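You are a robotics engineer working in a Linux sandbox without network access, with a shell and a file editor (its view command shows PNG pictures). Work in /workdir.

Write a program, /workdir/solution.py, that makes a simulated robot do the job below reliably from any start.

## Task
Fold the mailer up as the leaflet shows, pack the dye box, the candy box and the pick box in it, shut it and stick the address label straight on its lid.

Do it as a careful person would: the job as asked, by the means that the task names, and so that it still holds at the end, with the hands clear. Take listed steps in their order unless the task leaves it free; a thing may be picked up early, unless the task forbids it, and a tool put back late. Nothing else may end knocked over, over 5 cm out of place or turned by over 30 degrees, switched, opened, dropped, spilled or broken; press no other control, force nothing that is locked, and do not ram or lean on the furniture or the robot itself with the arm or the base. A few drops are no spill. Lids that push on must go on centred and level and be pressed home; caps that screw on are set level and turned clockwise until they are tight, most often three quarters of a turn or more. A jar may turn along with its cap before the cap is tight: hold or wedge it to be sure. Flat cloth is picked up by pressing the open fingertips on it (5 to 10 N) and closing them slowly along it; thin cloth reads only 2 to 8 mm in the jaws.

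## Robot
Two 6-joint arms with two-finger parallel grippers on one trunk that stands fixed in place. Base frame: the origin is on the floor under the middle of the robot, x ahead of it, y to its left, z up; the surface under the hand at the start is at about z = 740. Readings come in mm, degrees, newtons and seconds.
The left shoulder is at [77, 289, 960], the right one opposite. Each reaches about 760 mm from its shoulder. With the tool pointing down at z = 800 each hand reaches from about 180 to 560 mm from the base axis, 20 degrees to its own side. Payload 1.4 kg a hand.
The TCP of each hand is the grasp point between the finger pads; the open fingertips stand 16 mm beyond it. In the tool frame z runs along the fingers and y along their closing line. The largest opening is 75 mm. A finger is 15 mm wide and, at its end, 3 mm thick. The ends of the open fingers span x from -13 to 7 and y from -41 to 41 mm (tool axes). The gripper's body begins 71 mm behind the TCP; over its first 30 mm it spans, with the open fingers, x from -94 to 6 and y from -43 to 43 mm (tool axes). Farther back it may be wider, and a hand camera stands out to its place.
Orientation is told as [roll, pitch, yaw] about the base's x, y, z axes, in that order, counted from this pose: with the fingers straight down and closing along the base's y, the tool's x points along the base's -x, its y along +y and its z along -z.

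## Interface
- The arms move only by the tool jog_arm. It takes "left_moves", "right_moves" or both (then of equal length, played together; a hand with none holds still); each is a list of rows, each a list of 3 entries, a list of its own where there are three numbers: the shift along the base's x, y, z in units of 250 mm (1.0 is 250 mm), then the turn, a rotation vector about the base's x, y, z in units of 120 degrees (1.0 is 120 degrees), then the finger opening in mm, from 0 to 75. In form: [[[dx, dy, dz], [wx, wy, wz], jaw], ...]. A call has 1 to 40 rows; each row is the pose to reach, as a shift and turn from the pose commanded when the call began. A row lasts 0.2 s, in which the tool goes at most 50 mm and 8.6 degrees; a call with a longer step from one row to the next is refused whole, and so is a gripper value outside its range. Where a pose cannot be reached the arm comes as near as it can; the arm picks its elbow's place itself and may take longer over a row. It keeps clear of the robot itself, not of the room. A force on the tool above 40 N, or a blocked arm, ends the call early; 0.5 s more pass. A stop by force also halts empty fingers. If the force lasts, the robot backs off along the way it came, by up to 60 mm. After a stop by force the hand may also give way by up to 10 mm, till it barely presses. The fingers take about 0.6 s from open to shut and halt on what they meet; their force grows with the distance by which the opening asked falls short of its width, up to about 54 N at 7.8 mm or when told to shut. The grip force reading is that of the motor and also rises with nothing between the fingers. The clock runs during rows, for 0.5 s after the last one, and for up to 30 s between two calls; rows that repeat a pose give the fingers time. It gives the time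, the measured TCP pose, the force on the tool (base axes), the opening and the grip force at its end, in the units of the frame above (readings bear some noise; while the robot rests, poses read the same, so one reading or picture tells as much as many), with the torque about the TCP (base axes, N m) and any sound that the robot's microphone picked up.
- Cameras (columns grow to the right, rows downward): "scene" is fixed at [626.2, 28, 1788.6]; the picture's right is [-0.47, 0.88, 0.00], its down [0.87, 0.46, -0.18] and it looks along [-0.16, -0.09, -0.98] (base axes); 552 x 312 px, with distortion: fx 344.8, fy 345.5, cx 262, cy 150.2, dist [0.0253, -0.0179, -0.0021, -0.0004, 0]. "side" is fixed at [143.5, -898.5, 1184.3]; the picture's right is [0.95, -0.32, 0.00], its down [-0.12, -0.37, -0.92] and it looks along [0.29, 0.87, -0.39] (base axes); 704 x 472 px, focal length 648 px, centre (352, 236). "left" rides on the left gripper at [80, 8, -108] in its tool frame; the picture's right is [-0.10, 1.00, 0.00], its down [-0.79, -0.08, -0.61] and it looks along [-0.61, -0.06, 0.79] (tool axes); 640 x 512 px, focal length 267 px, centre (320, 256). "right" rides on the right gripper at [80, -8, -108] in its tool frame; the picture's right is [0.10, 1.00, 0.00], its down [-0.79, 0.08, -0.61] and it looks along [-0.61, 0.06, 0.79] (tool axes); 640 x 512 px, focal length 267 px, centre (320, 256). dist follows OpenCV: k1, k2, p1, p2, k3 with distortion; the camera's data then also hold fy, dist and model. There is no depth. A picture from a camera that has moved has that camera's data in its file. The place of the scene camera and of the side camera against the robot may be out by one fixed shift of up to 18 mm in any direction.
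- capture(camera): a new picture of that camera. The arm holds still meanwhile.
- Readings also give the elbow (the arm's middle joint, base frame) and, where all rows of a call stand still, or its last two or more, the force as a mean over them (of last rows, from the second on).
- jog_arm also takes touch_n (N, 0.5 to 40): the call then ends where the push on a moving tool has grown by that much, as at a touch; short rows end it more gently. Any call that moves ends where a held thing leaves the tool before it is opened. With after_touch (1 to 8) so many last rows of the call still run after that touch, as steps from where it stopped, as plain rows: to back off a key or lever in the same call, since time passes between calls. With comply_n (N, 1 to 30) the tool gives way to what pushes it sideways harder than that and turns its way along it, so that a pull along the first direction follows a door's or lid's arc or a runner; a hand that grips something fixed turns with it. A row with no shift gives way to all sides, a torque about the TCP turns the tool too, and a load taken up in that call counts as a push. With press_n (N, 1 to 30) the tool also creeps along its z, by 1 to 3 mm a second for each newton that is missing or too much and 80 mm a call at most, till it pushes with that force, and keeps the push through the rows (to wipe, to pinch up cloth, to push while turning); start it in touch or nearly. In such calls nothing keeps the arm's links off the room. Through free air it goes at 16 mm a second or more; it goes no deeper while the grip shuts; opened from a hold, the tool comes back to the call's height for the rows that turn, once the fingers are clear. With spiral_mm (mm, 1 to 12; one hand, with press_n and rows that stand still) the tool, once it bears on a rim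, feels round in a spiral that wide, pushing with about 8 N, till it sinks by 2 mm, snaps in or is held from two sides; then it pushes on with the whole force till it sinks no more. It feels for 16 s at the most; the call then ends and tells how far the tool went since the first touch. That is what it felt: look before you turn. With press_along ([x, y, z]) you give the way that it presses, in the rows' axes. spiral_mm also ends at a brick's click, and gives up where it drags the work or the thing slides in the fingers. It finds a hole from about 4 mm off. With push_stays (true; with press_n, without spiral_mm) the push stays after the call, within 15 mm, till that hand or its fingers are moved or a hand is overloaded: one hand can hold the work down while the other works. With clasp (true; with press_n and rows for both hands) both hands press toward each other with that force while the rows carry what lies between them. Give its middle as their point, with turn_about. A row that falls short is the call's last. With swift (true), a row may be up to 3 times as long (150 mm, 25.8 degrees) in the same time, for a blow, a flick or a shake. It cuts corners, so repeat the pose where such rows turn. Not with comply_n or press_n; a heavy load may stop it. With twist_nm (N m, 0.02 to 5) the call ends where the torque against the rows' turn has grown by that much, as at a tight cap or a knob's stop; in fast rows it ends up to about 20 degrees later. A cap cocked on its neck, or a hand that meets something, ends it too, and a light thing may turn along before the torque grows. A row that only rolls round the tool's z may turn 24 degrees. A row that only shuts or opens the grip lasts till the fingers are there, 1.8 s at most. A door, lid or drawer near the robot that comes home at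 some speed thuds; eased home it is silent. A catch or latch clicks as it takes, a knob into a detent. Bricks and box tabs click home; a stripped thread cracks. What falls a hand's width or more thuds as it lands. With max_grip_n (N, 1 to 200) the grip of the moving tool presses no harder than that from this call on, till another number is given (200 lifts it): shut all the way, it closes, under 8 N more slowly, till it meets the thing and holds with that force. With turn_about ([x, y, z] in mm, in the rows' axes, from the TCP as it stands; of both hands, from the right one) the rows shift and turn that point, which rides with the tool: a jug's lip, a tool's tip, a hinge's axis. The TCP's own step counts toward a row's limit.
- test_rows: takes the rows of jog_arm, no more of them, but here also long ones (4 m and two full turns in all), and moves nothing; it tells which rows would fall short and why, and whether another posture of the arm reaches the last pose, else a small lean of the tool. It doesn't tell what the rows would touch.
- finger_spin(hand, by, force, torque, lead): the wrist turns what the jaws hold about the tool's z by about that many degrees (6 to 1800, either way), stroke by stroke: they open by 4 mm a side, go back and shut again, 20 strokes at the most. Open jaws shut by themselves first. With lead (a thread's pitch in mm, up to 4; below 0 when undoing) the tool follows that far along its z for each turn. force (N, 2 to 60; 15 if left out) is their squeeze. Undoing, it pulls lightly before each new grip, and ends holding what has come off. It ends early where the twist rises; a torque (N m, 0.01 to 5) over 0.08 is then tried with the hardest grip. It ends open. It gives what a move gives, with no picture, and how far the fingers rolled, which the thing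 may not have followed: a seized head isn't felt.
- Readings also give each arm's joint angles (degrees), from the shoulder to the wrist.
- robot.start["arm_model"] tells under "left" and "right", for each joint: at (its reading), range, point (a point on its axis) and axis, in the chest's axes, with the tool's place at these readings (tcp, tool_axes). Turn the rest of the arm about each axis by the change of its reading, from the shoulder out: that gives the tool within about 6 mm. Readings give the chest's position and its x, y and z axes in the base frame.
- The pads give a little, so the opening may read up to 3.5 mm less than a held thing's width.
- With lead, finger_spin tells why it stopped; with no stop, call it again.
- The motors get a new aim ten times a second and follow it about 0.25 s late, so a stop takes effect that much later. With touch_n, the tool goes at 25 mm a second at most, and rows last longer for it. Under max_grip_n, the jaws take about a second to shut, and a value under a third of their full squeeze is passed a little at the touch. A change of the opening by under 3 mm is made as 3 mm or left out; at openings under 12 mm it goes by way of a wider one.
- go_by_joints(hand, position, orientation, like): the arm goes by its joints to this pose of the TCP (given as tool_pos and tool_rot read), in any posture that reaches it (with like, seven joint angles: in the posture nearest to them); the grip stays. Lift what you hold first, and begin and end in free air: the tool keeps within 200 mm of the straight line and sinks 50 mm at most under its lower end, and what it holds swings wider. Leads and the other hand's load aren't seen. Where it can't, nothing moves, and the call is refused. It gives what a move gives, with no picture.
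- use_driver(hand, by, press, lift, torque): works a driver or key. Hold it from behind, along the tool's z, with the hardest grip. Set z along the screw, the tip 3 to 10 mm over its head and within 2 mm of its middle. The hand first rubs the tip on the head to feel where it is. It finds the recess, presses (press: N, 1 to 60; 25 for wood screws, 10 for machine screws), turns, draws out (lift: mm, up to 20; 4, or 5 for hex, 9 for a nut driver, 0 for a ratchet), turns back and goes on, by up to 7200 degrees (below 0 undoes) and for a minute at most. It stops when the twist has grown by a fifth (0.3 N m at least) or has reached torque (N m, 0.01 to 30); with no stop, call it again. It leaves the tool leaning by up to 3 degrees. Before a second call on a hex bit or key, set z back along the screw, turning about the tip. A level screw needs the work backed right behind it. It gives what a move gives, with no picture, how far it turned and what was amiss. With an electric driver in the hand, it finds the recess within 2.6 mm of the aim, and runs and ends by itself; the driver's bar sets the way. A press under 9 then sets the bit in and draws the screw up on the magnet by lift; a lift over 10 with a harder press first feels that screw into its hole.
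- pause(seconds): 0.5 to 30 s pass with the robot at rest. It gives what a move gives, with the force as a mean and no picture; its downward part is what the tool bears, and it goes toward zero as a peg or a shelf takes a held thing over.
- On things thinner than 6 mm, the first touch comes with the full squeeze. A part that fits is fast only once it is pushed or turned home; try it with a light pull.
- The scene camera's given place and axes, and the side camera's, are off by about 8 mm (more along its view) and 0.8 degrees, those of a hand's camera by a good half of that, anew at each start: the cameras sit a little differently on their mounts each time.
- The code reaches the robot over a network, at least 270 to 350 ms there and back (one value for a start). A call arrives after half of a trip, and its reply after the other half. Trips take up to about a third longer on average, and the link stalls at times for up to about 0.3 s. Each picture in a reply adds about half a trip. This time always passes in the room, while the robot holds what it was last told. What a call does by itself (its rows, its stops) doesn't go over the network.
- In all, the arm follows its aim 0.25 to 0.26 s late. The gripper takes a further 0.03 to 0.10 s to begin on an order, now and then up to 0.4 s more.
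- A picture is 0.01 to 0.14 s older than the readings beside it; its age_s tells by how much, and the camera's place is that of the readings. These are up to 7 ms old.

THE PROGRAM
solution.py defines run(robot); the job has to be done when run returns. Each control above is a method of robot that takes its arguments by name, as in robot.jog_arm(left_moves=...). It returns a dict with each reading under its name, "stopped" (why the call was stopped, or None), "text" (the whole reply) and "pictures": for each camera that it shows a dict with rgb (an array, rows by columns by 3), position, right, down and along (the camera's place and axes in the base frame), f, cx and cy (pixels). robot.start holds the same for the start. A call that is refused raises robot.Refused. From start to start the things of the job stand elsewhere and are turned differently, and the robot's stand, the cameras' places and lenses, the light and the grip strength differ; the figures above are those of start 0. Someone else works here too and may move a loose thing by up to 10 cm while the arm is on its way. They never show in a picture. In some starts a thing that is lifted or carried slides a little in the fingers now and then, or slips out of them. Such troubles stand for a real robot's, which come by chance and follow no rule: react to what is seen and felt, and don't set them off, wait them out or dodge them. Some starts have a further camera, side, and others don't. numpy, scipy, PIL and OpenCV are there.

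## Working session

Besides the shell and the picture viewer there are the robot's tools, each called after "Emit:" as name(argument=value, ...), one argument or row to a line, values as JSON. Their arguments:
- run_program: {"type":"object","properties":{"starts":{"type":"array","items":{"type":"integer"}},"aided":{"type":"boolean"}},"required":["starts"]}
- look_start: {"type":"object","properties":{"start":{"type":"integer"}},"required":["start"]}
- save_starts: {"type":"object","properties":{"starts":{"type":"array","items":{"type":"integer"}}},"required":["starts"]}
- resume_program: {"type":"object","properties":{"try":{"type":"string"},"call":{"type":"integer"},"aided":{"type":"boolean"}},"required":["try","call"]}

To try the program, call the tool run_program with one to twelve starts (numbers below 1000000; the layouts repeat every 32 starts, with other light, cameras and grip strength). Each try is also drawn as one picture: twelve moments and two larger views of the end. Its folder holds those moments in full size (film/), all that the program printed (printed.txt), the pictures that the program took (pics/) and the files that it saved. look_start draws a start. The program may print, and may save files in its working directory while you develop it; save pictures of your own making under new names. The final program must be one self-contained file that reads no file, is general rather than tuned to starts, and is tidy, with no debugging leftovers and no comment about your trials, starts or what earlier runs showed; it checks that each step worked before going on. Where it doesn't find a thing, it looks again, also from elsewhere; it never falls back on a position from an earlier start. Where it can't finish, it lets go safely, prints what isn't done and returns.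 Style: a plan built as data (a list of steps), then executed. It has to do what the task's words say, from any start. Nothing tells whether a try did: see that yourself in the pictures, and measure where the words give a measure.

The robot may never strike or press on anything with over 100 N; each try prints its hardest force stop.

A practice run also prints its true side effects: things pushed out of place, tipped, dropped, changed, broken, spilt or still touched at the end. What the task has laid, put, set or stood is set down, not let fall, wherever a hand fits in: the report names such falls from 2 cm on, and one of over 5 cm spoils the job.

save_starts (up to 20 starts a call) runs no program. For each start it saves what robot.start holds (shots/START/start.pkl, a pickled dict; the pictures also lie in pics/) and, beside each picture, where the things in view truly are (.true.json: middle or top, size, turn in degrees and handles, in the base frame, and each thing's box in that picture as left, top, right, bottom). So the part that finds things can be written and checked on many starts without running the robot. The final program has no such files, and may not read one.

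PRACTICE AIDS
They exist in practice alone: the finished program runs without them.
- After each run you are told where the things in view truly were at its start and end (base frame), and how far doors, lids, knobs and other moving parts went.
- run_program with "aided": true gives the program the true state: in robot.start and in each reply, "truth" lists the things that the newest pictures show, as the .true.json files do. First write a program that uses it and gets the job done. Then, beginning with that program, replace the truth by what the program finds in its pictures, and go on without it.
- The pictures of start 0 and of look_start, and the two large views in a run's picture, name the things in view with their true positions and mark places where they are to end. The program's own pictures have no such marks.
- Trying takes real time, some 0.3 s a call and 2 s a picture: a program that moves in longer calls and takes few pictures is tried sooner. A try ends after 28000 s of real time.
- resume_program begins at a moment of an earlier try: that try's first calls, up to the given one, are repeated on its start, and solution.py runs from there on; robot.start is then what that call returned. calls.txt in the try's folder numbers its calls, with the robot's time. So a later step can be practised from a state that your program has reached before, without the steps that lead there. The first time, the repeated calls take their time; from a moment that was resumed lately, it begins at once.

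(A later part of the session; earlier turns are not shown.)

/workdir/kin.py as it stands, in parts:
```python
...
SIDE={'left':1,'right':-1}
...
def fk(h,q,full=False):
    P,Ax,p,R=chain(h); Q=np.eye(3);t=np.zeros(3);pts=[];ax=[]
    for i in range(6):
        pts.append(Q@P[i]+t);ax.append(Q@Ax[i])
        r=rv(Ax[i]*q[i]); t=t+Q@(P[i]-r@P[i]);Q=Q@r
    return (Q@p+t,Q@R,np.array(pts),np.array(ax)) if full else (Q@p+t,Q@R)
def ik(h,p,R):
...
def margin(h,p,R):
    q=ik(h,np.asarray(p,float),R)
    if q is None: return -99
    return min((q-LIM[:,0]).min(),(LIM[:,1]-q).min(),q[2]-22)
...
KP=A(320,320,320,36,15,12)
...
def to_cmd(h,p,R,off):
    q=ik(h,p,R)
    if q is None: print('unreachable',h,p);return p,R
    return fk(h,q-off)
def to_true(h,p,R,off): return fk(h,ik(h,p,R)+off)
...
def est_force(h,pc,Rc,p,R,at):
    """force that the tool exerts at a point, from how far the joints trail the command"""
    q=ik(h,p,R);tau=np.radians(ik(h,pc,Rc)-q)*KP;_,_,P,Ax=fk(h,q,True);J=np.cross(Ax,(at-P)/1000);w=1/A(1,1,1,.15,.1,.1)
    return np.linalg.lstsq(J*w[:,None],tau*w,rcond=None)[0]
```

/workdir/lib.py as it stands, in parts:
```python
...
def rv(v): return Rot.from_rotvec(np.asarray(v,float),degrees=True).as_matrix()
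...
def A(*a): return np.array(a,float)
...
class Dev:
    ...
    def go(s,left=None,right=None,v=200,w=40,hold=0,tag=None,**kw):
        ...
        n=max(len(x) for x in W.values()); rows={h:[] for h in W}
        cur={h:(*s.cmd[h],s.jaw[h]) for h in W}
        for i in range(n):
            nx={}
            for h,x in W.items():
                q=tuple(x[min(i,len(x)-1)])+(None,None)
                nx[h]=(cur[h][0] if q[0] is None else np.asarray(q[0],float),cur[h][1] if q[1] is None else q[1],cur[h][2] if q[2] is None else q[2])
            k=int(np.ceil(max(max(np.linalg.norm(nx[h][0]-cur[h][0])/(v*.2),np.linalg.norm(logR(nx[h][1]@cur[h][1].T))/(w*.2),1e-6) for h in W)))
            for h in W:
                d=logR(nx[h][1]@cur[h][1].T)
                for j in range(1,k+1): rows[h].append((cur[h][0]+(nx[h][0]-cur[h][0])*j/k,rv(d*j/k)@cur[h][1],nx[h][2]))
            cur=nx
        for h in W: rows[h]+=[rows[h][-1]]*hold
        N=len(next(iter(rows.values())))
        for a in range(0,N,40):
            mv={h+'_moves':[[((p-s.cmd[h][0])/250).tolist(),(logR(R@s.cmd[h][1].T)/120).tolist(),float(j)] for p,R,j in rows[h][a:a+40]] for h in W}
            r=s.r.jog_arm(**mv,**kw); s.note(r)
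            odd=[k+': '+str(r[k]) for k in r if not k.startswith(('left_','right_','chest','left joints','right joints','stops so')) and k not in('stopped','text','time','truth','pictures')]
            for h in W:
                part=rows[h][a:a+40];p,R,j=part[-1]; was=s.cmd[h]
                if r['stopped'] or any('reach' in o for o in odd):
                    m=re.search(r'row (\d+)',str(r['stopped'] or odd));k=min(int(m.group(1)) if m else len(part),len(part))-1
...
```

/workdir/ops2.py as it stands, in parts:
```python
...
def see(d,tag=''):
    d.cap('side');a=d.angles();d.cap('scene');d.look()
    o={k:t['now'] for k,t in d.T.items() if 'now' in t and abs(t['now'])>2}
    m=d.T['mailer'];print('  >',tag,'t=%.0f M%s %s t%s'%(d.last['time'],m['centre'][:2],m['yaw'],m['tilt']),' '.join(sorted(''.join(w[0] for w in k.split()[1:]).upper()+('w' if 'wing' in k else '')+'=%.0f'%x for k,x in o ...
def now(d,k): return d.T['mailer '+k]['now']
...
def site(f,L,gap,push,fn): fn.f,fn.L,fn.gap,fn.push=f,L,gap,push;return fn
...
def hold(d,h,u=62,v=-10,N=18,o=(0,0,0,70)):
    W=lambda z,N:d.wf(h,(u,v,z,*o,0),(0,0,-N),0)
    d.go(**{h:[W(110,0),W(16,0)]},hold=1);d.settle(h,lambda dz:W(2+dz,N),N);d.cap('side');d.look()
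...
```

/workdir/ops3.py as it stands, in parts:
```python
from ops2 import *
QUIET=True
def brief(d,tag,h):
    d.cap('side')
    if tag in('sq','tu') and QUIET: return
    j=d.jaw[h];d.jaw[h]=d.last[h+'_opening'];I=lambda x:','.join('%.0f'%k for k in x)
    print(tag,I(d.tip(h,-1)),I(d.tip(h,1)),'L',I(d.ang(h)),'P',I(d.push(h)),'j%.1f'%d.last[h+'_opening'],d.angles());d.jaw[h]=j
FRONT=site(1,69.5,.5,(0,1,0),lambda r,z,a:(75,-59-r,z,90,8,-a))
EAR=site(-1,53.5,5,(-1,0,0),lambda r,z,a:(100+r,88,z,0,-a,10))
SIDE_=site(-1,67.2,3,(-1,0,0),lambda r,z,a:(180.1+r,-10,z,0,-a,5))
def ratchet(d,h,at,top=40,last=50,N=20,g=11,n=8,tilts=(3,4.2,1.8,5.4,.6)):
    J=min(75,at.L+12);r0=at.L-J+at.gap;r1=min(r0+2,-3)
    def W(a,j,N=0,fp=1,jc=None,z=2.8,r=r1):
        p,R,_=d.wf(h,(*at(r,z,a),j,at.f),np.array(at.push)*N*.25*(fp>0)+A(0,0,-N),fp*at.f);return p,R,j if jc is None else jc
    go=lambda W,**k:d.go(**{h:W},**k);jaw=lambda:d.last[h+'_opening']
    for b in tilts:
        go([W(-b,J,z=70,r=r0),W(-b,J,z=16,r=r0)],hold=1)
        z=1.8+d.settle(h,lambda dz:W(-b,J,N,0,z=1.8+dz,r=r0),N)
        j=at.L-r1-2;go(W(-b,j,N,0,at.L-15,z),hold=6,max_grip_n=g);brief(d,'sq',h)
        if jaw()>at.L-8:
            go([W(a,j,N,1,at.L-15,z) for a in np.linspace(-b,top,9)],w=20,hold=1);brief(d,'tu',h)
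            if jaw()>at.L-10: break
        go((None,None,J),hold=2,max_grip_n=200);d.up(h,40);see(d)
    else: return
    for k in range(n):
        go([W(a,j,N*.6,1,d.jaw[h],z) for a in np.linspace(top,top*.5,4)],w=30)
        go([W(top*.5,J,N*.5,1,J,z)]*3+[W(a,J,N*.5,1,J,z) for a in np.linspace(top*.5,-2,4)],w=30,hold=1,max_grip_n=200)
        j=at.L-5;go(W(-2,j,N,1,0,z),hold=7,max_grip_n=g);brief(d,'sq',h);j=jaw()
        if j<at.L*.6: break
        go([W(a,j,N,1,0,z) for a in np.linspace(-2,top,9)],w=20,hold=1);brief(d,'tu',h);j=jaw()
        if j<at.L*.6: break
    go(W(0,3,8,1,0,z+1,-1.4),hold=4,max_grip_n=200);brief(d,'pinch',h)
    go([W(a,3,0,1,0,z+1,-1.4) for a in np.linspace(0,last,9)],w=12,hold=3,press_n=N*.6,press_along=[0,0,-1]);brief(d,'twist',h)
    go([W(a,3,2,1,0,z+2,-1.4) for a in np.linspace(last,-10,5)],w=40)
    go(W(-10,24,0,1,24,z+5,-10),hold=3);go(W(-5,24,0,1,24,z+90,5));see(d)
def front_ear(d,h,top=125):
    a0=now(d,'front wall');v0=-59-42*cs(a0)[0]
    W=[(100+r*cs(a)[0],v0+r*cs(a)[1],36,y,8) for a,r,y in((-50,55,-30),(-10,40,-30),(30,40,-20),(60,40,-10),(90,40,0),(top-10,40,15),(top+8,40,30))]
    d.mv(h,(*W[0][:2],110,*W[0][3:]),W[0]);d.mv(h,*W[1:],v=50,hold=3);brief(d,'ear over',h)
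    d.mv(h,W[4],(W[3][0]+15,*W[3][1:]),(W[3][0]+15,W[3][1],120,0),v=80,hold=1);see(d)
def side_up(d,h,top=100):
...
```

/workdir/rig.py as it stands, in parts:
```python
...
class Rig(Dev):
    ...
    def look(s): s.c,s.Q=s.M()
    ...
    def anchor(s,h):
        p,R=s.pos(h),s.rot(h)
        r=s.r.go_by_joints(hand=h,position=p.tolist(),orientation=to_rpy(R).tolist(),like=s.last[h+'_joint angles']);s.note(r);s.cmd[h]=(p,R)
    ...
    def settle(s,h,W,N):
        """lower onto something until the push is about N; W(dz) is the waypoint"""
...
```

Emit:
resume_program(
  try="054_start28",
  call=70,
  aided=true,
)

```text
start 28: the program ran to its end; ended at 190 s after 31 calls; force stops 0; side effects: pk box right roll is still touched; pk box right inner is still touched; picture: runs/057_start28/film.png
truly, at the start (base frame, mm): mailer middle [398.0, -48.0, 741.0], turned -91.0 degrees; dye box middle [297.0, 176.0, 748.0], turned -103.0 degrees; mailer inside top [402.0, -48.0, 743.0], turned -91.0 degrees; candy box middle [419.0, 259.0, 748.0], turned -114.0 degrees; pick box middle [312.0, -389.0, 748.0], turned 175.0 degrees; address label middle [557.0, -285.0, 815.0], turned -121.0 degrees; mailer left front ear middle [308.0, 79.0, 741.0], turned to -0.0 degrees (shut 90.0, open 0.0); mailer right front ear middle [303.0, -173.0, 741.0], turned to -0.0 degrees (shut 90.0, open 0.0); mailer right outer wall middle [396.0, -187.0, 741.0], turned to -0.0 degrees (shut 90.0, open 0.0); mailer right wall top middle [395.0, -225.0, 741.0], turned to 0.0 degrees (shut 90.0, open 0.0); mailer left wall top middle [401.0, 128.0, 741.0], turned to 0.0 degrees (shut 90.0, open 0.0); mailer left outer wall middle [400.0, 90.0, 741.0], turned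 to -0.0 degrees (shut 90.0, open 0.0); mailer right inner wall middle [395.0, -263.0, 741.0], turned to 0.0 degrees (shut 90.0, open 0.0); mailer left inner wall middle [402.0, 166.0, 741.0], turned to 0.0 degrees (shut 90.0, open 0.0); mailer right back ear middle [489.0, -176.0, 741.0], turned to 0.0 degrees (shut 90.0, open 0.0); mailer front wall middle [304.0, -47.0, 741.0], turned to 0.0 degrees (shut 90.0, open 0.0)
truly, at the end (base frame, mm): mailer middle [394.0, -7.0, 742.0], turned -92.0 degrees; dye box middle [284.0, 262.0, 748.0], turned -90.0 degrees; mailer inside top [398.0, -7.0, 743.0], turned -92.0 degrees; candy box middle [512.0, 267.0, 748.0], turned -1.0 degrees; pick box middle [312.0, -389.0, 748.0], turned 175.0 degrees; address label middle [557.0, -285.0, 815.0], turned -121.0 degrees; mailer right inner wall middle [385.0, -221.0, 741.0], turned to 0.3 degrees (shut 90.0, open 0.0); mailer right wall top middle [387.0, -184.0, 741.0], turned to -0.2 degrees (shut 90.0, open 0.0); mailer right outer wall middle [388.0, -145.0, 742.0], turned to -0.0 degrees (shut 90.0, open 0.0); mailer right front ear middle [319.0, -130.0, 773.0], turned to -0.1 degrees (shut 90.0, open 0.0); mailer right back ear middle [481.0, -137.0, 742.0], turned to 0.2 degrees (shut 90.0, open 0.0); mailer left inner wall middle [402.0, 208.0, 742.0], turned to -0.0 degrees (shut 90.0, open 0.0); mailer left wall top middle [401.0, 170.0, 742.0], turned to -0.0 degrees (shut 90.0, open 0.0); mailer left front ear middle [329.0, 122.0, 773.0], turned to -0.0 degrees (shut 90.0, open 0.0); fresh egg middle [390.0, 356.0, 772.0], turned -90.0 degrees; mailer left outer wall middle [399.0, 132.0, 742.0], turned to 0.0 degrees (shut 90.0, open 0.0)
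truly, parts that move: mailer left front ear turns from 90 (shut) to 0 (open) degrees: -0 at the start, -0 to -0 on the way, -0 at the end; mailer right front ear turns from 90 (shut) to 0 (open) degrees: -0 at the start, -0.1 to 0.1 on the way, -0.1 at the end; mailer right outer wall turns from 90 (shut) to 0 (open) degrees: -0 at the start, -0 to 1 on the way, -0 at the end; mailer right wall top turns from 90 (shut) to 0 (open) degrees: 0 at the start, -0.3 to 0 on the way, -0.2 at the end; mailer left wall top turns from 90 (shut) to 0 (open) degrees: 0 at the start, 0 to 0 on the way, -0 at the end; mailer left outer wall turns from 90 (shut) to 0 (open) degrees: -0 at the start, -0 to -0 on the way, 0 at the end; mailer right inner wall turns from 90 (shut) to 0 (open) degrees: 0 at the start, 0 to 0.4 on the way, 0.3 at the end; mailer left inner wall turns from 90 (shut) to 0 (open) degrees: 0 at the start, 0 to 0 on the way, -0 at the end
  >  t=138 M[394.0, -4.0] -92.0 t0 FW=72
(200, 0, 0, 0, 0, 0) 19.1 4/2:1.9 7/6:-0.5 16/14:-1.3 22/22:-2.3 6/10:-0.8 [ 385.7 -202.3  757.7] [14.9, 39.5, 0.0, 105.0, 34.6, 90.2, 15.0]
(130, 90, 0, 0, 10, 50) 21.9 4/2:2.3 8/11:-0.0 15/16:-1.8 21/23:-3.0 7/9:-0.5 [ 472.9 -133.2  759.2] [21.0, 51.0, 0.0, 81.9, 37.5, 92.6, 21.1]
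z16 176,-12,15 251,-13,12 L 2,4 P -1,1,1 j74.8 M[394  -4 742] y-92.0 t0 
[ 3.2  2.2 -2. ] [ 373.1 -214.8  772. ]
z5 178,-14,1 252,-15,-2 L 2,4 P -0,1,-7 j74.8 M[394  -4 742] y-92.0 t0 
[-0.4 -0.4  4.6] [ 371.1 -216.1  757.8]
z3 178,-15,0 252,-15,-2 L 2,4 P -1,2,-11 j74.5 M[394  -4 742] y-92.0 t0 
[0.5 1.1 9.7] [ 370.8 -216.3  757.3]
z1 178,-15,-0 253,-15,-3 L 2,4 P -1,2,-15 j74.5 M[394  -4 742] y-92.0 t0 
[ 1.3  1.  12.8] [ 370.5 -216.8  756.8]
z-1 179,-15,-1 253,-16,-3 L 2,4 P -2,2,-19 j74.5 M[394  -4 742] y-92.0 t0 
[ 1.2  1.8 18.6] [ 370.2 -217.1  756.3]
s 182,-15,-1 251,-16,-3 L 2,4 P -2,3,-19 j69.0 M[394  -7 742] y-92.0 t0 
[-1.2 -0.5 17.2] [ 370.2 -217.5  756. ]
```

```bash
cd /workdir; cat >> kin.py <<'E'
def within_reach(h,p,R):
    """the pose itself, or the nearest one pitched about the fingertips that the arm reaches"""
    if margin(h,p,R)>.5: return p,R,0
    tip=p+16*R[:,2];e=tip-A(60,300*SIDE[h],0);n=A(-e[1],e[0],0)/np.hypot(e[0],e[1])
    for k in range(1,60):
        for s in(1,-1):
            Q=rv(n*s*k)@R;q=tip-16*Q[:,2]
            if margin(h,q,Q)>.5: return q,Q,s*k
    return p,R,99
def to_cmd_f(h,p,R,off,F,at):
    p,R,k=within_reach(h,p,R)
    q=ik(h,p,R);_,_,P,Ax=fk(h,q,True);tau=(np.cross((at-P)/1000,F)*Ax).sum(1)
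    return fk(h,q-off+np.degrees(tau/KP))
def to_cmd(h,p,R,off): return to_cmd_f(h,p,R,off,np.zeros(3),p)
Dev.clamp=staticmethod(within_reach)
E
python - <<'E'
s=open('/workdir/lib.py').read()
s=s.replace("        for h in W: rows[h]+=[rows[h][-1]]*hold\n","""        for h in W:
            C=[s.clamp(h,p,R) for p,R,j in rows[h]];k=max(abs(c[2]) for c in C)
            if k>3: print('   clamp',h,k)
            rows[h]=[(c[0],c[1],r[2]) for c,r in zip(C,rows[h])];rows[h]+=[rows[h][-1]]*hold
""")
open('/workdir/lib.py','w').write(s)
s=open('/workdir/kin.py').read()
s=s.replace("q=ik(h,p,R);tau=np.radians(ik(h,pc,Rc)-q)*KP","q=ik(h,p,R)\n    if q is None or ik(h,pc,Rc) is None: return np.zeros(3)\n    tau=np.radians(ik(h,pc,Rc)-q)*KP")
open('/workdir/kin.py','w').write(s)
E
cat > solution.py <<'E'
import sys; sys.path.insert(0,'/workdir')
from ops3 import *
def run(robot):
    d=Rig(robot);see(d);d.anchor('right');d.anchor('left');h='right'
    d.mv(h,(100,0,130,45),(200,0,130));ratchet(d,h,SIDE_,top=42,last=45,N=16,g=9)
    d.mv(h,(130,80,130,0,0,12));ratchet(d,h,EAR,top=35,last=35,N=14,g=7)
    d.mv(h,(230,0,160));h='left'
    ratchet(d,h,SIDE_,top=42,last=45,N=16,g=9)
    d.mv(h,(130,80,130,0,0,12));ratchet(d,h,EAR,top=35,last=35,N=14,g=7)
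    d.mv(h,(100,0,130));hold(d,'left',25,10,o=(0,15,0,70));front_ear(d,'right');side_up(d,'right');d.up('left',120)
E
```

```text
(no output)
```

Emit:
resume_program(
  try="054_start28",
  call=70,
  aided=true,
)

```text
start 28: the program ran to its end; ended at 488 s after 200 calls; force stops 0; side effects: pk box is still touched; pk box right inner is still touched; picture: runs/058_start28/film.png
truly, at the start (base frame, mm): mailer middle [398.0, -48.0, 741.0], turned -91.0 degrees; dye box middle [297.0, 176.0, 748.0], turned -103.0 degrees; mailer inside top [402.0, -48.0, 743.0], turned -91.0 degrees; candy box middle [419.0, 259.0, 748.0], turned -114.0 degrees; pick box middle [312.0, -389.0, 748.0], turned 175.0 degrees; address label middle [557.0, -285.0, 815.0], turned -121.0 degrees; mailer left front ear middle [308.0, 79.0, 741.0], turned to -0.0 degrees (shut 90.0, open 0.0); mailer right front ear middle [303.0, -173.0, 741.0], turned to -0.0 degrees (shut 90.0, open 0.0); mailer right outer wall middle [396.0, -187.0, 741.0], turned to -0.0 degrees (shut 90.0, open 0.0); mailer right wall top middle [395.0, -225.0, 741.0], turned to 0.0 degrees (shut 90.0, open 0.0); mailer left wall top middle [401.0, 128.0, 741.0], turned to 0.0 degrees (shut 90.0, open 0.0); mailer left outer wall middle [400.0, 90.0, 741.0], turned to -0.0 degrees (shut 90.0, open 0.0); mailer right inner wall middle [395.0, -263.0, 741.0], turned to 0.0 degrees (shut 90.0, open 0.0); mailer left inner wall middle [402.0, 166.0, 741.0], turned to 0.0 degrees (shut 90.0, open 0.0); mailer right back ear middle [489.0, -176.0, 741.0], turned to 0.0 degrees (shut 90.0, open 0.0); mailer front wall middle [304.0, -47.0, 741.0], turned to 0.0 degrees (shut 90.0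, open 0.0)
truly, at the end (base frame, mm): mailer middle [396.0, -9.0, 741.0], turned -91.0 degrees; dye box middle [284.0, 262.0, 748.0], turned -90.0 degrees; mailer inside top [400.0, -9.0, 743.0], turned -91.0 degrees; candy box middle [512.0, 267.0, 748.0], turned -1.0 degrees; pick box middle [312.0, -389.0, 748.0], turned 175.0 degrees; address label middle [557.0, -285.0, 815.0], turned -121.0 degrees; mailer right inner wall middle [395.0, -161.0, 817.0], turned to 61.8 degrees (shut 90.0, open 0.0); mailer right wall top middle [394.0, -173.0, 783.0], turned to 18.0 degrees (shut 90.0, open 0.0); mailer right front ear middle [346.0, -116.0, 782.0], turned to 72.1 degrees (shut 90.0, open 0.0); mailer right outer wall middle [395.0, -141.0, 761.0], turned to 33.4 degrees (shut 90.0, open 0.0); mailer front wall middle [323.0, -8.0, 773.0], turned to 66.5 degrees (shut 90.0, open 0.0); mailer back wall middle [490.0, -10.0, 741.0], turned to 0.0 degrees (shut 90.0, open 0.0); mailer left outer wall middle [398.0, 130.0, 742.0], turned to 0.0 degrees (shut 90.0, open 0.0); mailer left front ear middle [325.0, 118.0, 772.0], turned to -0.0 degrees (shut 90.0, open 0.0); mailer left back ear middle [490.0, 116.0, 745.0], turned to 8.4 degrees (shut 90.0, open 0.0); mailer right back ear middle [487.0, -136.0, 745.0], turned to 7.9 degrees (shut 90.0, open 0.0)
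truly, parts that move: mailer left front ear turns from 90 (shut) to 0 (open) degrees: -0 at the start, -0 to -0 on the way, -0 at the end; mailer right front ear turns from 90 (shut) to 0 (open) degrees: -0 at the start, -0.1 to 134.3 on the way, 72.1 at the end; mailer right outer wall turns from 90 (shut) to 0 (open) degrees: -0 at the start, -0.8 to 47 on the way, 33.4 at the end; mailer right wall top turns from 90 (shut) to 0 (open) degrees: 0 at the start, -1.6 to 34.3 on the way, 18 at the end; mailer left wall top turns from 90 (shut) to 0 (open) degrees: 0 at the start, -2.2 to 31.3 on the way, 12.6 at the end; mailer left outer wall turns from 90 (shut) to 0 (open) degrees: -0 at the start, -2.6 to 0.6 on the way, 0 at the end; mailer right inner wall turns from 90 (shut) to 0 (open) degrees: 0 at the start, 0 to 98.8 on the way, 61.8 at the end; mailer left inner wall turns from 90 (shut) to 0 (open) degrees: 0 at the start, 0 to 105.1 on the way, 59.4 at the end
ow 4 (right hand): the held thing left the tool; the commanded pose is now the []
pinch 114,80,0 114,80,0 L -4,9 P -7,4,-11 j0.0 M[390 -11 742] y-96.0 t0 RIW=55 RLWw=1 RWT=15
twist 105,85,2 105,85,2 L -36,14 P -1,1,-3 j0.0 M[395  -1 742] y-95.0 t0 RBE=4 RIW=55 RLWw=1 RWT=15
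  >  t=281 M[391.0, -7.0] -96.0 t0 FW=71 RBE=8 RIW=54 RWT=15
pinch 187,-20,1 189,-20,1 L -2,3 P -5,4,-13 j2.0 M[389   3 742] y-94.0 t1 LIW=89 LWT=4 RIW=54 RWT=15
twist 184,-15,3 185,-15,5 L -47,5 P -1,4,-5 j2.0 M[388  -1 742] y-96.0 t0 FW=71 LIW=105 LWT=31 RIW=54 RWT=15
  >  t=368 M[387.0, -2.0] -95.0 t0 FW=71 LIW=60 LWT=13 RBE=8 RIW=54 RWT=15
  >  t=388 M[386.0, -2.0] -95.0 t0 FW=71 LBE=11 LIW=60 LWT=13 RBE=8 RIW=54 RWT=15
   ! stopped in row 4 (left hand): the held thing left the tool; the commanded pose is now the  []
pinch 109,80,-1 109,80,-1 L -3,8 P -6,4,-11 j0.0 M[394  -5 742] y-90.0 t0 LIW=60 LWT=13 RIW=54
twist 105,84,1 105,84,1 L -36,14 P -1,2,-4 j0.0 M[396 -11 742] y-91.0 t0 LIW=59 LWT=13 RIW=54
  >  t=451 M[396.0, -9.0] -91.0 t0 FW=71 LBE=8 LIW=59 LWT=13 RBE=8 RIW=54 RWT=14
ear over 75,-44,32 75,-44,32 L 8,0 P 1,-0,9 j0.0 M[396  -9 741] y-91.0 t0 FW=67 LBE=8 LWT=13 RFE=134 RIW=54 RWT=14
  >  t=473 M[396.0, -9.0] -91.0 t0 FW=66 LBE=8 LIW=59 LWT=13 RBE=8 RFE=72 RIW=54 RWT=14
pinch 185,-11,17 187,-11,16 L 22,5 P 5,-1,10 j2.0 M[396  -9 741] y-91.0 t0 FW=66 LBE=8 RBE=8 RFE=72 RIW=55 RWT=13
   ! None ['right hand out of reach, approached as far as the arm can: row 12 (row 12: the arm would meet the other arm; short by 9.0 mm and 6.0 degrees)']
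top 141,-12,74 143,-12,75 L -30,6 P -0,-0,-0 j2.0 M[396  -9 741] y-91.0 t0 FW=66 LBE=8 RBE=8 RFE=72 RIW=55 ROW=47 RWT=18
   ! None ['right hand out of reach, approached as far as the arm can: row 1 (row 1: the arm would meet the other arm; short by 8.0 mm and 2.0 degrees)']
back 141,-12,74 143,-12,75 L -30,6 P -0,-0,-0 j2.0 M[396  -9 741] y-91.0 t0 FW=66 LBE=8 RBE=8 RFE=72 RIW=55 ROW=47 RWT=18
   ! None ['right hand out of reach, approached as far as the arm can: row 1 (row 1: the arm would meet the other arm; short by 8.0 mm and 4.0 degrees)']
   ! None ['right hand out of reach, approached as far as the arm can: row 1 (row 1: the arm would meet the other arm; short by 39.0 mm and 3.0 degrees)']
  >  t=486 M[396.0, -9.0] -91.0 t0 FW=66 LBE=8 LIW=59 LWT=13 RBE=8 RFE=72 RIW=62 ROW=33 RWT=18
   ! None ['left hand out of reach, approached as far as the arm can: row 1 (row 1: the arm would meet the other arm; short by 24.0 mm and 0.0 degrees)']
```

```bash
cd /workdir; python - <<'E'
s=open('ops3.py').read()
s=s.replace("QUIET=True","QUIET=False").replace("(100+r,88,z,0,-a,10)","(100+r,85,z,0,-a,12)")
s=s.replace("def ratchet(d,h,at,top=40,last=50,N=20,g=11,n=8,","def ratchet(d,h,at,top=40,last=50,N=20,g=11,n=8,once=False,")
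s=s.replace("        j=at.L-5;go(W(-2","        if once: d.up(h,60);see(d);return\n        j=at.L-5;go(W(-2")
s=s.replace("go([W(a,3,0,1,0,z+1,-1.4) for a in np.linspace(0,last,9)],w=12,hold=3,press_n=N*.6,press_along=[0,0,-1])","go([W(a,3,N*.7,1,0,z+1+a/30,-1.4) for a in np.linspace(0,last,9)],w=20,hold=3)")
open('ops3.py','w').write(s)
E
cat > solution.py <<'E'
import sys; sys.path.insert(0,'/workdir')
from ops3 import *
def run(robot):
    d=Rig(robot);see(d);d.anchor('right');d.anchor('left');h='right'
    d.mv(h,(100,0,130,45),(200,0,130));ratchet(d,h,SIDE_,top=45,last=45,N=16,g=9,once=True)
    d.mv(h,(130,80,130,0,0,12));ratchet(d,h,EAR,top=35,last=35,N=14,g=7)
    d.mv(h,(230,0,160));h='left'
    ratchet(d,h,SIDE_,top=45,last=45,N=16,g=9,once=True)
    d.mv(h,(130,80,130,0,0,12));ratchet(d,h,EAR,top=35,last=35,N=14,g=7)
E
```

```text
(no output)
```

Emit:
resume_program(
  try="054_start28",
  call=70,
  aided=true,
)

```text
start 28: the program ran to its end; ended at 297 s after 95 calls; force stops 0; side effects: none; picture: runs/059_start28/film.png
truly, at the start (base frame, mm): mailer middle [398.0, -48.0, 741.0], turned -91.0 degrees; dye box middle [297.0, 176.0, 748.0], turned -103.0 degrees; mailer inside top [402.0, -48.0, 743.0], turned -91.0 degrees; candy box middle [419.0, 259.0, 748.0], turned -114.0 degrees; pick box middle [312.0, -389.0, 748.0], turned 175.0 degrees; address label middle [557.0, -285.0, 815.0], turned -121.0 degrees; mailer left front ear middle [308.0, 79.0, 741.0], turned to -0.0 degrees (shut 90.0, open 0.0); mailer right front ear middle [303.0, -173.0, 741.0], turned to -0.0 degrees (shut 90.0, open 0.0); mailer right outer wall middle [396.0, -187.0, 741.0], turned to -0.0 degrees (shut 90.0, open 0.0);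 mailer right wall top middle [395.0, -225.0, 741.0], turned to 0.0 degrees (shut 90.0, open 0.0); mailer left wall top middle [401.0, 128.0, 741.0], turned to 0.0 degrees (shut 90.0, open 0.0); mailer left outer wall middle [400.0, 90.0, 741.0], turned to -0.0 degrees (shut 90.0, open 0.0); mailer right inner wall middle [395.0, -263.0, 741.0], turned to 0.0 degrees (shut 90.0, open 0.0); mailer left inner wall middle [402.0, 166.0, 741.0], turned to 0.0 degrees (shut 90.0, open 0.0); mailer right back ear middle [489.0, -176.0, 741.0], turned to 0.0 degrees (shut 90.0, open 0.0); mailer front wall middle [304.0, -47.0, 741.0], turned to 0.0 degrees (shut 90.0, open 0.0)
truly, at the end (base frame, mm): mailer middle [404.0, -13.0, 742.0], turned -90.0 degrees; dye box middle [284.0, 262.0, 748.0], turned -90.0 degrees; mailer inside top [408.0, -13.0, 743.0], turned -90.0 degrees; candy box middle [512.0, 268.0, 748.0], turned -2.0 degrees; pick box middle [312.0, -389.0, 748.0], turned 175.0 degrees; address label middle [557.0, -285.0, 815.0], turned -121.0 degrees; mailer left back ear middle [498.0, 113.0, 745.0], turned to 6.9 degrees (shut 90.0, open 0.0); mailer left outer wall middle [405.0, 126.0, 742.0], turned to 0.1 degrees (shut 90.0, open 0.0); mailer left lid wing middle [592.0, 104.0, 742.0], turned to 0.1 degrees (shut 90.0, open 0.0); mailer left wall top middle [405.0, 164.0, 742.0], turned to -1.1 degrees (shut 90.0, open 0.0); mailer back wall middle [498.0, -13.0, 742.0], turned to -0.0 degrees (shut 90.0, open 0.0); mailer left inner wall middle [406.0, 201.0, 750.0], turned to 15.2 degrees (shut 90.0, open 0.0); mailer right inner wall middle [403.0, -226.0, 750.0], turned to 15.7 degrees (shut 90.0, open 0.0); mailer left front ear middle [335.0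, 114.0, 773.0], turned to -0.0 degrees (shut 90.0, open 0.0); mailer right front ear middle [333.0, -139.0, 773.0], turned to -0.1 degrees (shut 90.0, open 0.0); mailer right wall top middle [403.0, -189.0, 742.0], turned to -1.1 degrees (shut 90.0, open 0.0)
truly, parts that move: mailer left front ear turns from 90 (shut) to 0 (open) degrees: -0 at the start, -0 to -0 on the way, -0 at the end; mailer right front ear turns from 90 (shut) to 0 (open) degrees: -0 at the start, -0.1 to -0 on the way, -0.1 at the end; mailer right outer wall turns from 90 (shut) to 0 (open) degrees: -0 at the start, -0.1 to 0.2 on the way, 0.1 at the end; mailer right wall top turns from 90 (shut) to 0 (open) degrees: 0 at the start, -1.5 to 3.2 on the way, -1.1 at the end; mailer left wall top turns from 90 (shut) to 0 (open) degrees: 0 at the start, -3.2 to 3.5 on the way, -1.1 at the end; mailer left outer wall turns from 90 (shut) to 0 (open) degrees: -0 at the start, -0.1 to 0.2 on the way, 0.1 at the end; mailer right inner wall turns from 90 (shut) to 0 (open) degrees: 0 at the start, 0 to 44 on the way, 15.7 at the end; mailer left inner wall turns from 90 (shut) to 0 (open) degrees: 0 at the start, 0 to 43.5 on the way, 15.2 at the end
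  >  t=138 M[394.0, -4.0] -92.0 t0 FW=72
sq 184,-16,-1 249,-16,-3 L 2,4 P -2,3,-16 j65.0 M[395  -6 742] y-93.0 t0 RBE=1
tu 178,-19,4 222,-18,47 L -44,4 P -2,3,-17 j61.8 M[395  -4 742] y-93.0 t0 RBE=1 RIW=44 RWT=3
  >  t=165 M[399.0, -6.0] -94.0 t0 FW=72 RIW=15
sq 99,76,-1 156,76,-3 L 2,10 P -2,4,-15 j56.8 M[399  -8 742] y-94.0 t0 RBE=1 RIW=15 RLWw=1 RWT=-1
tu 96,75,2 139,74,31 L -35,11 P -3,5,-15 j51.3 M[401  -3 742] y-95.0 t0 RBE=38 RIW=15 RLWw=1 RWT=-1
sq 100,76,-1 150,77,-2 L 1,10 P -3,3,-14 j50.2 M[401  -2 742] y-95.0 t0 RIW=15 RLWw=1 RWT=-1
tu 106,75,3 106,75,3 L -32,11 P -2,2,-5 j0.0 M[400  -6 742] y-95.0 t0 RBE=3 RIW=15 RLWw=1 RWT=-1
pinch 113,68,1 113,68,1 L -3,9 P -7,7,-12 j0.0 M[393 -11 742] y-96.0 t0 RIW=15 RLWw=1 RWT=-1
twist 99,74,2 99,74,2 L -34,12 P -3,4,-9 j0.0 M[399   0 742] y-95.0 t0 RIW=15 RLWw=1 RWT=-1
  >  t=208 M[401.0, -3.0] -94.0 t0 FW=72 RBE=7 RIW=16
sq 181,-17,-2 252,-16,-4 L 2,4 P -2,2,-17 j71.0 M[401  -2 742] y-94.0 t0 RIW=16 RWT=-1
tu 177,-18,1 225,-17,48 L -44,5 P -2,2,-16 j67.6 M[399  -4 742] y-95.0 t0 LIW=44 LWT=4 RIW=16 RWT=-1
  >  t=233 M[404.0, -4.0] -93.0 t0 FW=72 LIW=15 RBE=7 RIW=16
sq 99,77,-1 156,77,-4 L 2,10 P -2,3,-14 j57.1 M[404  -2 742] y-93.0 t0 LIW=15 LWT=-1 RIW=16 RWT=-1
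tu 97,77,1 139,75,29 L -34,13 P -3,3,-13 j50.8 M[406  -8 742] y-92.0 t0 LBE=36 LIW=15 LWT=-1 RIW=16 RWT=-1
sq 95,80,-1 145,80,-3 L 2,11 P -2,2,-13 j50.5 M[405 -12 742] y-92.0 t0 LBE=2 LIW=15 LWT=-1 RIW=16
tu 92,78,1 135,76,28 L -34,13 P -2,4,-15 j50.5 M[411 -16 742] y-89.0 t0 LBE=37 LIW=15 LWT=-1 RIW=16
sq 98,81,-1 146,82,-2 L 1,11 P -3,3,-14 j48.1 M[408 -14 742] y-91.0 t0 LBE=3 LIW=15 LWT=-1 RIW=16
tu 92,82,5 127,80,28 L -33,15 P 1,2,-18 j41.8 M[407 -22 742] y-91.0 t0 LBE=36 LIW=15 LWT=-1 RIW=16
sq 99,83,-1 140,83,-2 L 2,11 P -2,1,-12 j40.9 M[407 -21 742] y-90.0 t0 LIW=15 LWT=-1 RIW=16
tu 98,81,1 98,81,1 L -31,14 P 0,0,-8 j0.0 M[406 -21 742] y-91.0 t0 LIW=15 LWT=-1 RIW=16
pinch 103,75,1 103,75,1 L -1,10 P -4,4,-10 j0.0 M[402 -17 742] y-89.0 t0 LIW=15 LWT=-1 RIW=16
twist 96,77,1 96,77,1 L -32,16 P -0,2,-9 j0.0 M[403 -24 742] y-90.0 t0 LIW=15 LWT=-1 RIW=16
  >  t=296 M[404.0, -13.0] -90.0 t0 FW=72 LBE=7 LIW=15 RBE=7 RIW=16
```

```bash
cd /workdir; cat > ops4.py <<'E'
from ops3 import *
FRONT=site(1,69.5,3,(0,1,0),lambda r,z,a:(75,-59-r,z,90,8,-a));FRONT.k=lambda h:'front wall';FRONT.g=11;FRONT.N=22
EAR=site(-1,53.5,9,(-1,0,0),lambda r,z,a:(100+r,88,z,0,-a,12));EAR.k=lambda h:h+' back ear';EAR.g=5.5;EAR.N=18
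SIDE_=site(-1,67.2,4.5,(-1,0,0),lambda r,z,a:(180.1+r,0,z,0,-a,5));SIDE_.k=lambda h:h+' inner wall';SIDE_.g=7;SIDE_.N=18
def stroke(d,h,at,top,last,b=3):
    a0=now(d,at.k(h));N=at.N;span=at.L*cs(a0)[0];r0=-min(9,at.gap+(at.L-span)*.6);J=min(75,span-r0+7)
    def W(a,j,N=0,fp=1,jc=None,z=2.8,r=r0):
        p,R,_=d.wf(h,(*at(r,z,a),j,at.f),np.array(at.push)*N*.2*(fp>0)+A(0,0,-N),fp*at.f);return p,R,j if jc is None else jc
    go=lambda W,**k:d.go(**{h:W},**k);jaw=lambda:d.last[h+'_opening'];flat=a0<6
    if not flat: b=1.5
    go([W(-b,J,z=80),W(-b,J,z=16)],hold=1)
    z=1.8+d.settle(h,lambda dz:W(-b,J,N,1-flat,z=1.8+dz),N)
    jc=at.L-15 if flat else 0
    j=span-r0;go(W(-b,j,N,1-flat,jc,z),hold=8,max_grip_n=at.g*(1.6 if a0>30 else 1));brief(d,'sq',h);j=jaw()
    if j>span-8:
        go([W(a,j,N,1,jc,z) for a in np.linspace(-b,top,9)],w=20,hold=1);brief(d,'tu',h);j=jaw()
        if flat or j>at.L*.6:
            go(W(top,min(75,j+12),N*.3,1,None,z),hold=2,max_grip_n=200);go(W(top*.6,75,0,z=35));go(W(0,75,0,z=90));see(d);return False
    elif flat: go((None,None,J),hold=2,max_grip_n=200);d.up(h,70);see(d);return False
    go(W(0,3,8,1,0,z+1,-1.4),hold=4,max_grip_n=200);brief(d,'pinch',h)
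    go([W(a,3,N*.6,1,0,z+1+a/30,-1.4) for a in np.linspace(0,last,9)],w=20,hold=3);brief(d,'twist',h)
    go([W(a,3,2,1,0,z+2,-1.4) for a in np.linspace(last,-10,5)],w=40)
    go(W(-10,24,0,1,24,z+5,-10),hold=3);go(W(-5,24,0,1,24,z+90,5));see(d);return True
def fold(d,h,at,goal,top,last,n=7):
    tilts=[3,4.2,1.8,5.4,.6,3,3]
    for k in range(n):
        if now(d,at.k(h))>goal: return
        stroke(d,h,at,top,last,tilts[k])
E
cat > solution.py <<'E'
import sys; sys.path.insert(0,'/workdir')
from ops4 import *
def run(robot):
    d=Rig(robot);see(d);d.anchor('right');d.anchor('left');h='right'
    d.mv(h,(100,0,130,45),(200,0,130));fold(d,h,SIDE_,10,45,45)
    d.mv(h,(130,80,130,0,0,12));fold(d,h,EAR,60,35,35)
    d.mv(h,(230,0,160));h='left'
    fold(d,h,SIDE_,10,45,45)
    d.mv(h,(130,80,130,0,0,12));fold(d,h,EAR,60,35,35)
    d.mv(h,(100,0,130));hold(d,'left',25,10,o=(0,15,0,70));front_ear(d,'right');d.mv('right',(200,0,150));d.up('left',120)
E
```

```text
(no output)
```

Emit:
resume_program(
  try="054_start28",
  call=70,
  aided=true,
)

```text
start 28: the program ran to its end; ended at 433 s after 205 calls; force stops 0; side effects: none; picture: runs/060_start28/film.png
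truly, at the start (base frame, mm): mailer middle [398.0, -48.0, 741.0], turned -91.0 degrees; dye box middle [297.0, 176.0, 748.0], turned -103.0 degrees; mailer inside top [402.0, -48.0, 743.0], turned -91.0 degrees; candy box middle [419.0, 259.0, 748.0], turned -114.0 degrees; pick box middle [312.0, -389.0, 748.0], turned 175.0 degrees; address label middle [557.0, -285.0, 815.0], turned -121.0 degrees; mailer left front ear middle [308.0, 79.0, 741.0], turned to -0.0 degrees (shut 90.0, open 0.0); mailer right front ear middle [303.0, -173.0, 741.0], turned to -0.0 degrees (shut 90.0, open 0.0); mailer right outer wall middle [396.0, -187.0, 741.0], turned to -0.0 degrees (shut 90.0, open 0.0); mailer right wall top middle [395.0, -225.0, 741.0], turned to 0.0 degrees (shut 90.0, open 0.0); mailer left wall top middle [401.0, 128.0, 741.0], turned to 0.0 degrees (shut 90.0, open 0.0); mailer left outer wall middle [400.0, 90.0, 741.0], turned to -0.0 degrees (shut 90.0, open 0.0); mailer right inner wall middle [395.0, -263.0, 741.0], turned to 0.0 degrees (shut 90.0, open 0.0); mailer left inner wall middle [402.0, 166.0, 741.0], turned to 0.0 degrees (shut 90.0, open 0.0); mailer right back ear middle [489.0, -176.0, 741.0], turned to 0.0 degrees (shut 90.0, open 0.0); mailer front wall middle [304.0, -47.0, 741.0], turned to 0.0 degrees (shut 90.0, open 0.0)
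truly, at the end (base frame, mm): mailer middle [408.0, 2.0, 742.0], turned -91.0 degrees; dye box middle [284.0, 262.0, 748.0], turned -90.0 degrees; mailer inside top [412.0, 2.0, 743.0], turned -91.0 degrees; candy box middle [518.0, 266.0, 748.0], turned 2.0 degrees; pick box middle [312.0, -389.0, 748.0], turned 175.0 degrees; address label middle [557.0, -285.0, 815.0], turned -121.0 degrees; mailer front wall middle [335.0, 3.0, 773.0], turned to 66.1 degrees (shut 90.0, open 0.0); mailer left back ear middle [502.0, 112.0, 765.0], turned to 64.9 degrees (shut 90.0, open 0.0); mailer left front ear middle [337.0, 129.0, 772.0], turned to -0.0 degrees (shut 90.0, open 0.0); mailer left outer wall middle [409.0, 141.0, 742.0], turned to 0.1 degrees (shut 90.0, open 0.0); mailer back wall middle [502.0, 1.0, 742.0], turned to 0.0 degrees (shut 90.0, open 0.0); mailer right inner wall middle [406.0, -211.0, 752.0], turned to 17.7 degrees (shut 90.0, open 0.0); mailer right front ear middle [357.0, -106.0, 782.0], turned to 71.0 degrees (shut 90.0, open 0.0); mailer right wall top middle [406.0, -175.0, 742.0], turned to -0.1 degrees (shut 90.0, open 0.0); mailer right outer wall middle [406.0, -136.0, 742.0], turned to 0.0 degrees (shut 90.0, open 0.0); mailer left wall top middle [410.0, 179.0, 742.0], turned to -0.7 degrees (shut 90.0, open 0.0)
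truly, parts that move: mailer left front ear turns from 90 (shut) to 0 (open) degrees: -0 at the start, -0 to -0 on the way, -0 at the end; mailer right front ear turns from 90 (shut) to 0 (open) degrees: -0 at the start, -0.1 to 132.7 on the way, 71 at the end; mailer right outer wall turns from 90 (shut) to 0 (open) degrees: -0 at the start, -0.1 to 0.3 on the way, 0 at the end; mailer right wall top turns from 90 (shut) to 0 (open) degrees: 0 at the start, -1 to 3.2 on the way, -0.1 at the end; mailer left wall top turns from 90 (shut) to 0 (open) degrees: 0 at the start, -0.8 to 4.3 on the way, -0.7 at the end; mailer left outer wall turns from 90 (shut) to 0 (open) degrees: -0 at the start, -0.1 to 0.6 on the way, 0.1 at the end; mailer right inner wall turns from 90 (shut) to 0 (open) degrees: 0 at the start, 0 to 44 on the way, 17.7 at the end; mailer left inner wall turns from 90 (shut) to 0 (open) degrees: 0 at the start, -0.1 to 42.8 on the way, 17.1 at the end
-3 L 1,10 P -2,4,-17 j53.4 M[402  11 742] y-93.0 t0 RBE=25 RIW=18 RLWw=1 RWT=-1
tu 95,78,2 133,76,26 L -33,14 P -3,4,-16 j45.2 M[403  13 742] y-94.0 t0 RBE=64 RIW=18 RLWw=1 RWT=-1
  >  t=261 M[404.0, 14.0] -93.0 t0 FW=72 RBE=30 RIW=18
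sq 95,80,-1 146,80,-3 L 1,10 P -3,4,-19 j50.5 M[404  14 742] y-93.0 t0 RBE=30 RIW=18 RLWw=1 RWT=-1
tu 95,78,2 122,76,18 L -32,15 P -2,3,-16 j32.2 M[403  14 742] y-93.0 t0 RBE=90 RIW=18 RLWw=1 RWT=-1
  >  t=280 M[404.0, 14.0] -93.0 t0 FW=72 RBE=49 RIW=18
sq 96,81,-1 110,81,-2 L 4,10 P 1,2,-14 j13.9 M[404  13 742] y-93.0 t0 RBE=80 RIW=18 RLWw=1 RWT=-1
pinch 98,82,1 100,82,1 L 1,10 P -2,3,-8 j2.3 M[404  12 742] y-93.0 t0 RBE=89 RIW=18 RLWw=1 RWT=-1
twist 94,78,3 96,78,4 L -30,15 P 1,5,-14 j2.3 M[404  16 741] y-93.0 t0 BW=6 RBE=116 RIW=18 RLWw=1 RWT=-1
  >  t=304 M[404.0, 9.0] -91.0 t0 FW=72 RBE=64 RIW=18
sq 183,-7,-2 250,-7,-4 L 2,3 P -2,3,-19 j67.9 M[403  11 742] y-91.0 t0 RIW=18 RWT=-1
tu 178,-9,1 224,-8,46 L -45,4 P -4,4,-17 j64.7 M[402   9 742] y-91.0 t0 LIW=43 LWT=4 RIW=18 RWT=-1
  >  t=326 M[402.0, 9.0] -91.0 t0 FW=72 LIW=17 RBE=64 RIW=18
sq 96,77,-3 160,77,-5 L 2,10 P -2,4,-18 j63.8 M[402  11 742] y-91.0 t0 LIW=17 LWT=-1 RIW=18 RWT=-1
tu 96,76,0 139,75,29 L -35,11 P -3,3,-14 j51.9 M[404   6 742] y-90.0 t0 LBE=37 LIW=17 LWT=-1 RIW=18 RWT=-1
  >  t=348 M[404.0, 5.0] -90.0 t0 FW=72 LBE=14 LIW=17 RBE=64 RIW=18
sq 97,78,-2 152,79,-3 L 1,10 P -3,4,-20 j55.1 M[404   5 742] y-90.0 t0 LBE=14 LIW=17 LWT=-1 RIW=18 RWT=-1
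tu 95,77,-0 137,76,29 L -35,12 P -3,1,-15 j50.5 M[406   2 742] y-89.0 t0 LBE=52 LIW=17 LWT=-1 RIW=18 RWT=-1
  >  t=367 M[406.0, 2.0] -89.0 t0 FW=72 LBE=23 LIW=17 RBE=64 RIW=18
sq 97,79,-2 148,80,-3 L 1,10 P -2,4,-19 j51.9 M[406   2 742] y-89.0 t0 LBE=24 LIW=17 LWT=-1 RIW=18 RWT=-1
tu 96,78,2 132,77,27 L -35,13 P -3,2,-17 j44.1 M[406   0 742] y-89.0 t0 LBE=64 LIW=17 LWT=-1 RIW=18 RWT=-1
  >  t=387 M[406.0, -2.0] -89.0 t0 FW=72 LBE=31 LIW=17 RBE=64 RIW=18
sq 97,80,-2 124,80,-4 L 3,10 P 1,2,-15 j27.3 M[406  -1 742] y-89.0 t0 LBE=65 LIW=17 LWT=-1 RIW=18 RWT=-1
pinch 99,80,1 101,80,1 L 1,11 P -1,2,-8 j2.0 M[405   0 742] y-90.0 t0 FW=71 LBE=89 LIW=17 LWT=-1 RIW=18
twist 93,80,1 95,80,3 L -32,15 P 0,4,-13 j2.0 M[410  -6 741] y-88.0 t0 BW=4 FW=71 LBE=119 LIW=17 LWT=-1 RIW=18
  >  t=410 M[408.0, 2.0] -91.0 t0 FW=71 LBE=65 LIW=17 RBE=64 RIW=18
ear over 75,-43,38 75,-43,38 L 7,0 P -2,0,-4 j0.0 M[408   2 741] y-91.0 t0 FW=67 LBE=65 LWT=-1 RBE=63 RFE=132
  >  t=428 M[408.0, 2.0] -91.0 t0 FW=66 LBE=65 LIW=17 RBE=63 RFE=71 RIW=18
```

```bash
cd /workdir; cat >> ops4.py <<'E'
MIR=np.diag([-1.,1,1])
def wp(d,h,tip,R,jaw,F=(0,0,0),f=0,jc=None):
    """tip of finger f at tip with local orientation R (right-hand frame, mirrored for the left)"""
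    tip=A(*tip);p=tip-R@A(0,-f*jaw/2,TIP);F=A(*F)
    if h=='left': p,tip,F,R=MIR@p,MIR@tip,MIR@F,MIR@R@np.diag([1,-1.,1])
    c=A(*d.c[:2],740);return (*to_cmd_f(h,c+d.Q@p,d.Q@R,d.off[h],d.Q@F,c+d.Q@tip),jaw if jc is None else jc)
def Rx(a): return rv([a,0,0])
def Ry(a): return rv([0,a,0])
def back_wall(d,h,top=50,a=30,b=16,keep=88):
    t0=now(d,'back wall');e=now(d,h+' back ear');l0=max(0,t0-36);t1=min(keep,t0+top-l0)
    def W(t,e,j,b=b,N=0):
        R=Rx(t)@Ry(90-e)@Rx(l0-t0)@BASE_R
        return wp(d,h,A(0,59,1.4)+Rx(t)@A(100+b*cs(e)[0],a,b*cs(e)[1]),R,j,(0,0,-N))
    go=lambda W,**k:d.go(**{h:W},**k)
    go([W(t0,e,34,100),W(t0,e,34,70)]);go(W(t0,e,34),v=80,hold=1);go(W(t0,e,0),hold=4,max_grip_n=200);brief(d,'pinch',h)
    go([W(t,e+(82-e)*min(1,(t-t0)/20),0,N=4+10*min(1,(t-t0)/20)) for t in np.linspace(t0,t1,8)],w=20,hold=2);brief(d,'up',h)
    if t1>=keep: return True
    tr=max(t0,.64*(t1-15))
    go([W(t,75,0,N=3) for t in np.linspace(t1,tr,4)],w=30);go(W(tr,75,30),hold=3);go(W(tr,75,30,100));see(d)
def side_roll(d,h,v=-24,bk=14):
    def W(ph,de,r,L,j,F=0):
        H=A(103.3,1.4)+70*cs(ph);n=cs(ph+de-90);t=H+3.4*cs(ph+de/2)*2+(r-4)*cs(ph+de)+1.4*n
        return wp(d,h,(t[0],v,t[1]),Rx(bk)@Ry(L)@BASE_R,j,(-F*n[0],0,-F*n[1]),-1)
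    T=lambda u,z,L,j,f=-1,F=(0,0,0):wp(d,h,(u,v,z),Rx(bk)@Ry(L)@BASE_R,j,F,f)
    go=lambda W,**k:d.go(**{h:W},**k)
    go([T(265,80,30,0),T(268,25,42,0)]);go(T(265,5,42,0),v=60,hold=2);brief(d,'low',h)
    go([T(232,5,42,0),W(12,20,50,42,0),W(30,28,52,42,0)],v=50,hold=1);brief(d,'a',h)
    go([W(45,40,55,40,0,2),W(60,60,55,40,60,3)],v=50,hold=1);brief(d,'b',h)
    go([W(70,75,55,40,70,3),W(78,90,55,38,68,4)],v=40,hold=1);brief(d,'c',h)
    go([W(88,108,55,20,66,4)],v=40,hold=1);brief(d,'d',h)
    go([W(90,135,55,8,50,5)],v=40,hold=1);brief(d,'e',h)
    go([W(90,160,52,3,28,6)],v=40,hold=1);brief(d,'f',h)
    r=go([T(95,20,0,0,-1)],v=40,hold=4);brief(d,'g',h);print([l for l in r['text'].split('\n') if 'click' in l or 'sound' in l])
    go(T(88,22,0,24),hold=3);go(T(88,120,0,24));see(d)
E
cat > solution.py <<'E'
import sys; sys.path.insert(0,'/workdir')
from ops4 import *
def run(robot):
    d=Rig(robot);see(d);d.anchor('right');d.anchor('left');h='left'
    for k in range(4):
        if back_wall(d,h): break
    d.cap('scene');d.look()
    side_roll(d,'right')
E
```

```text
(no output)
```

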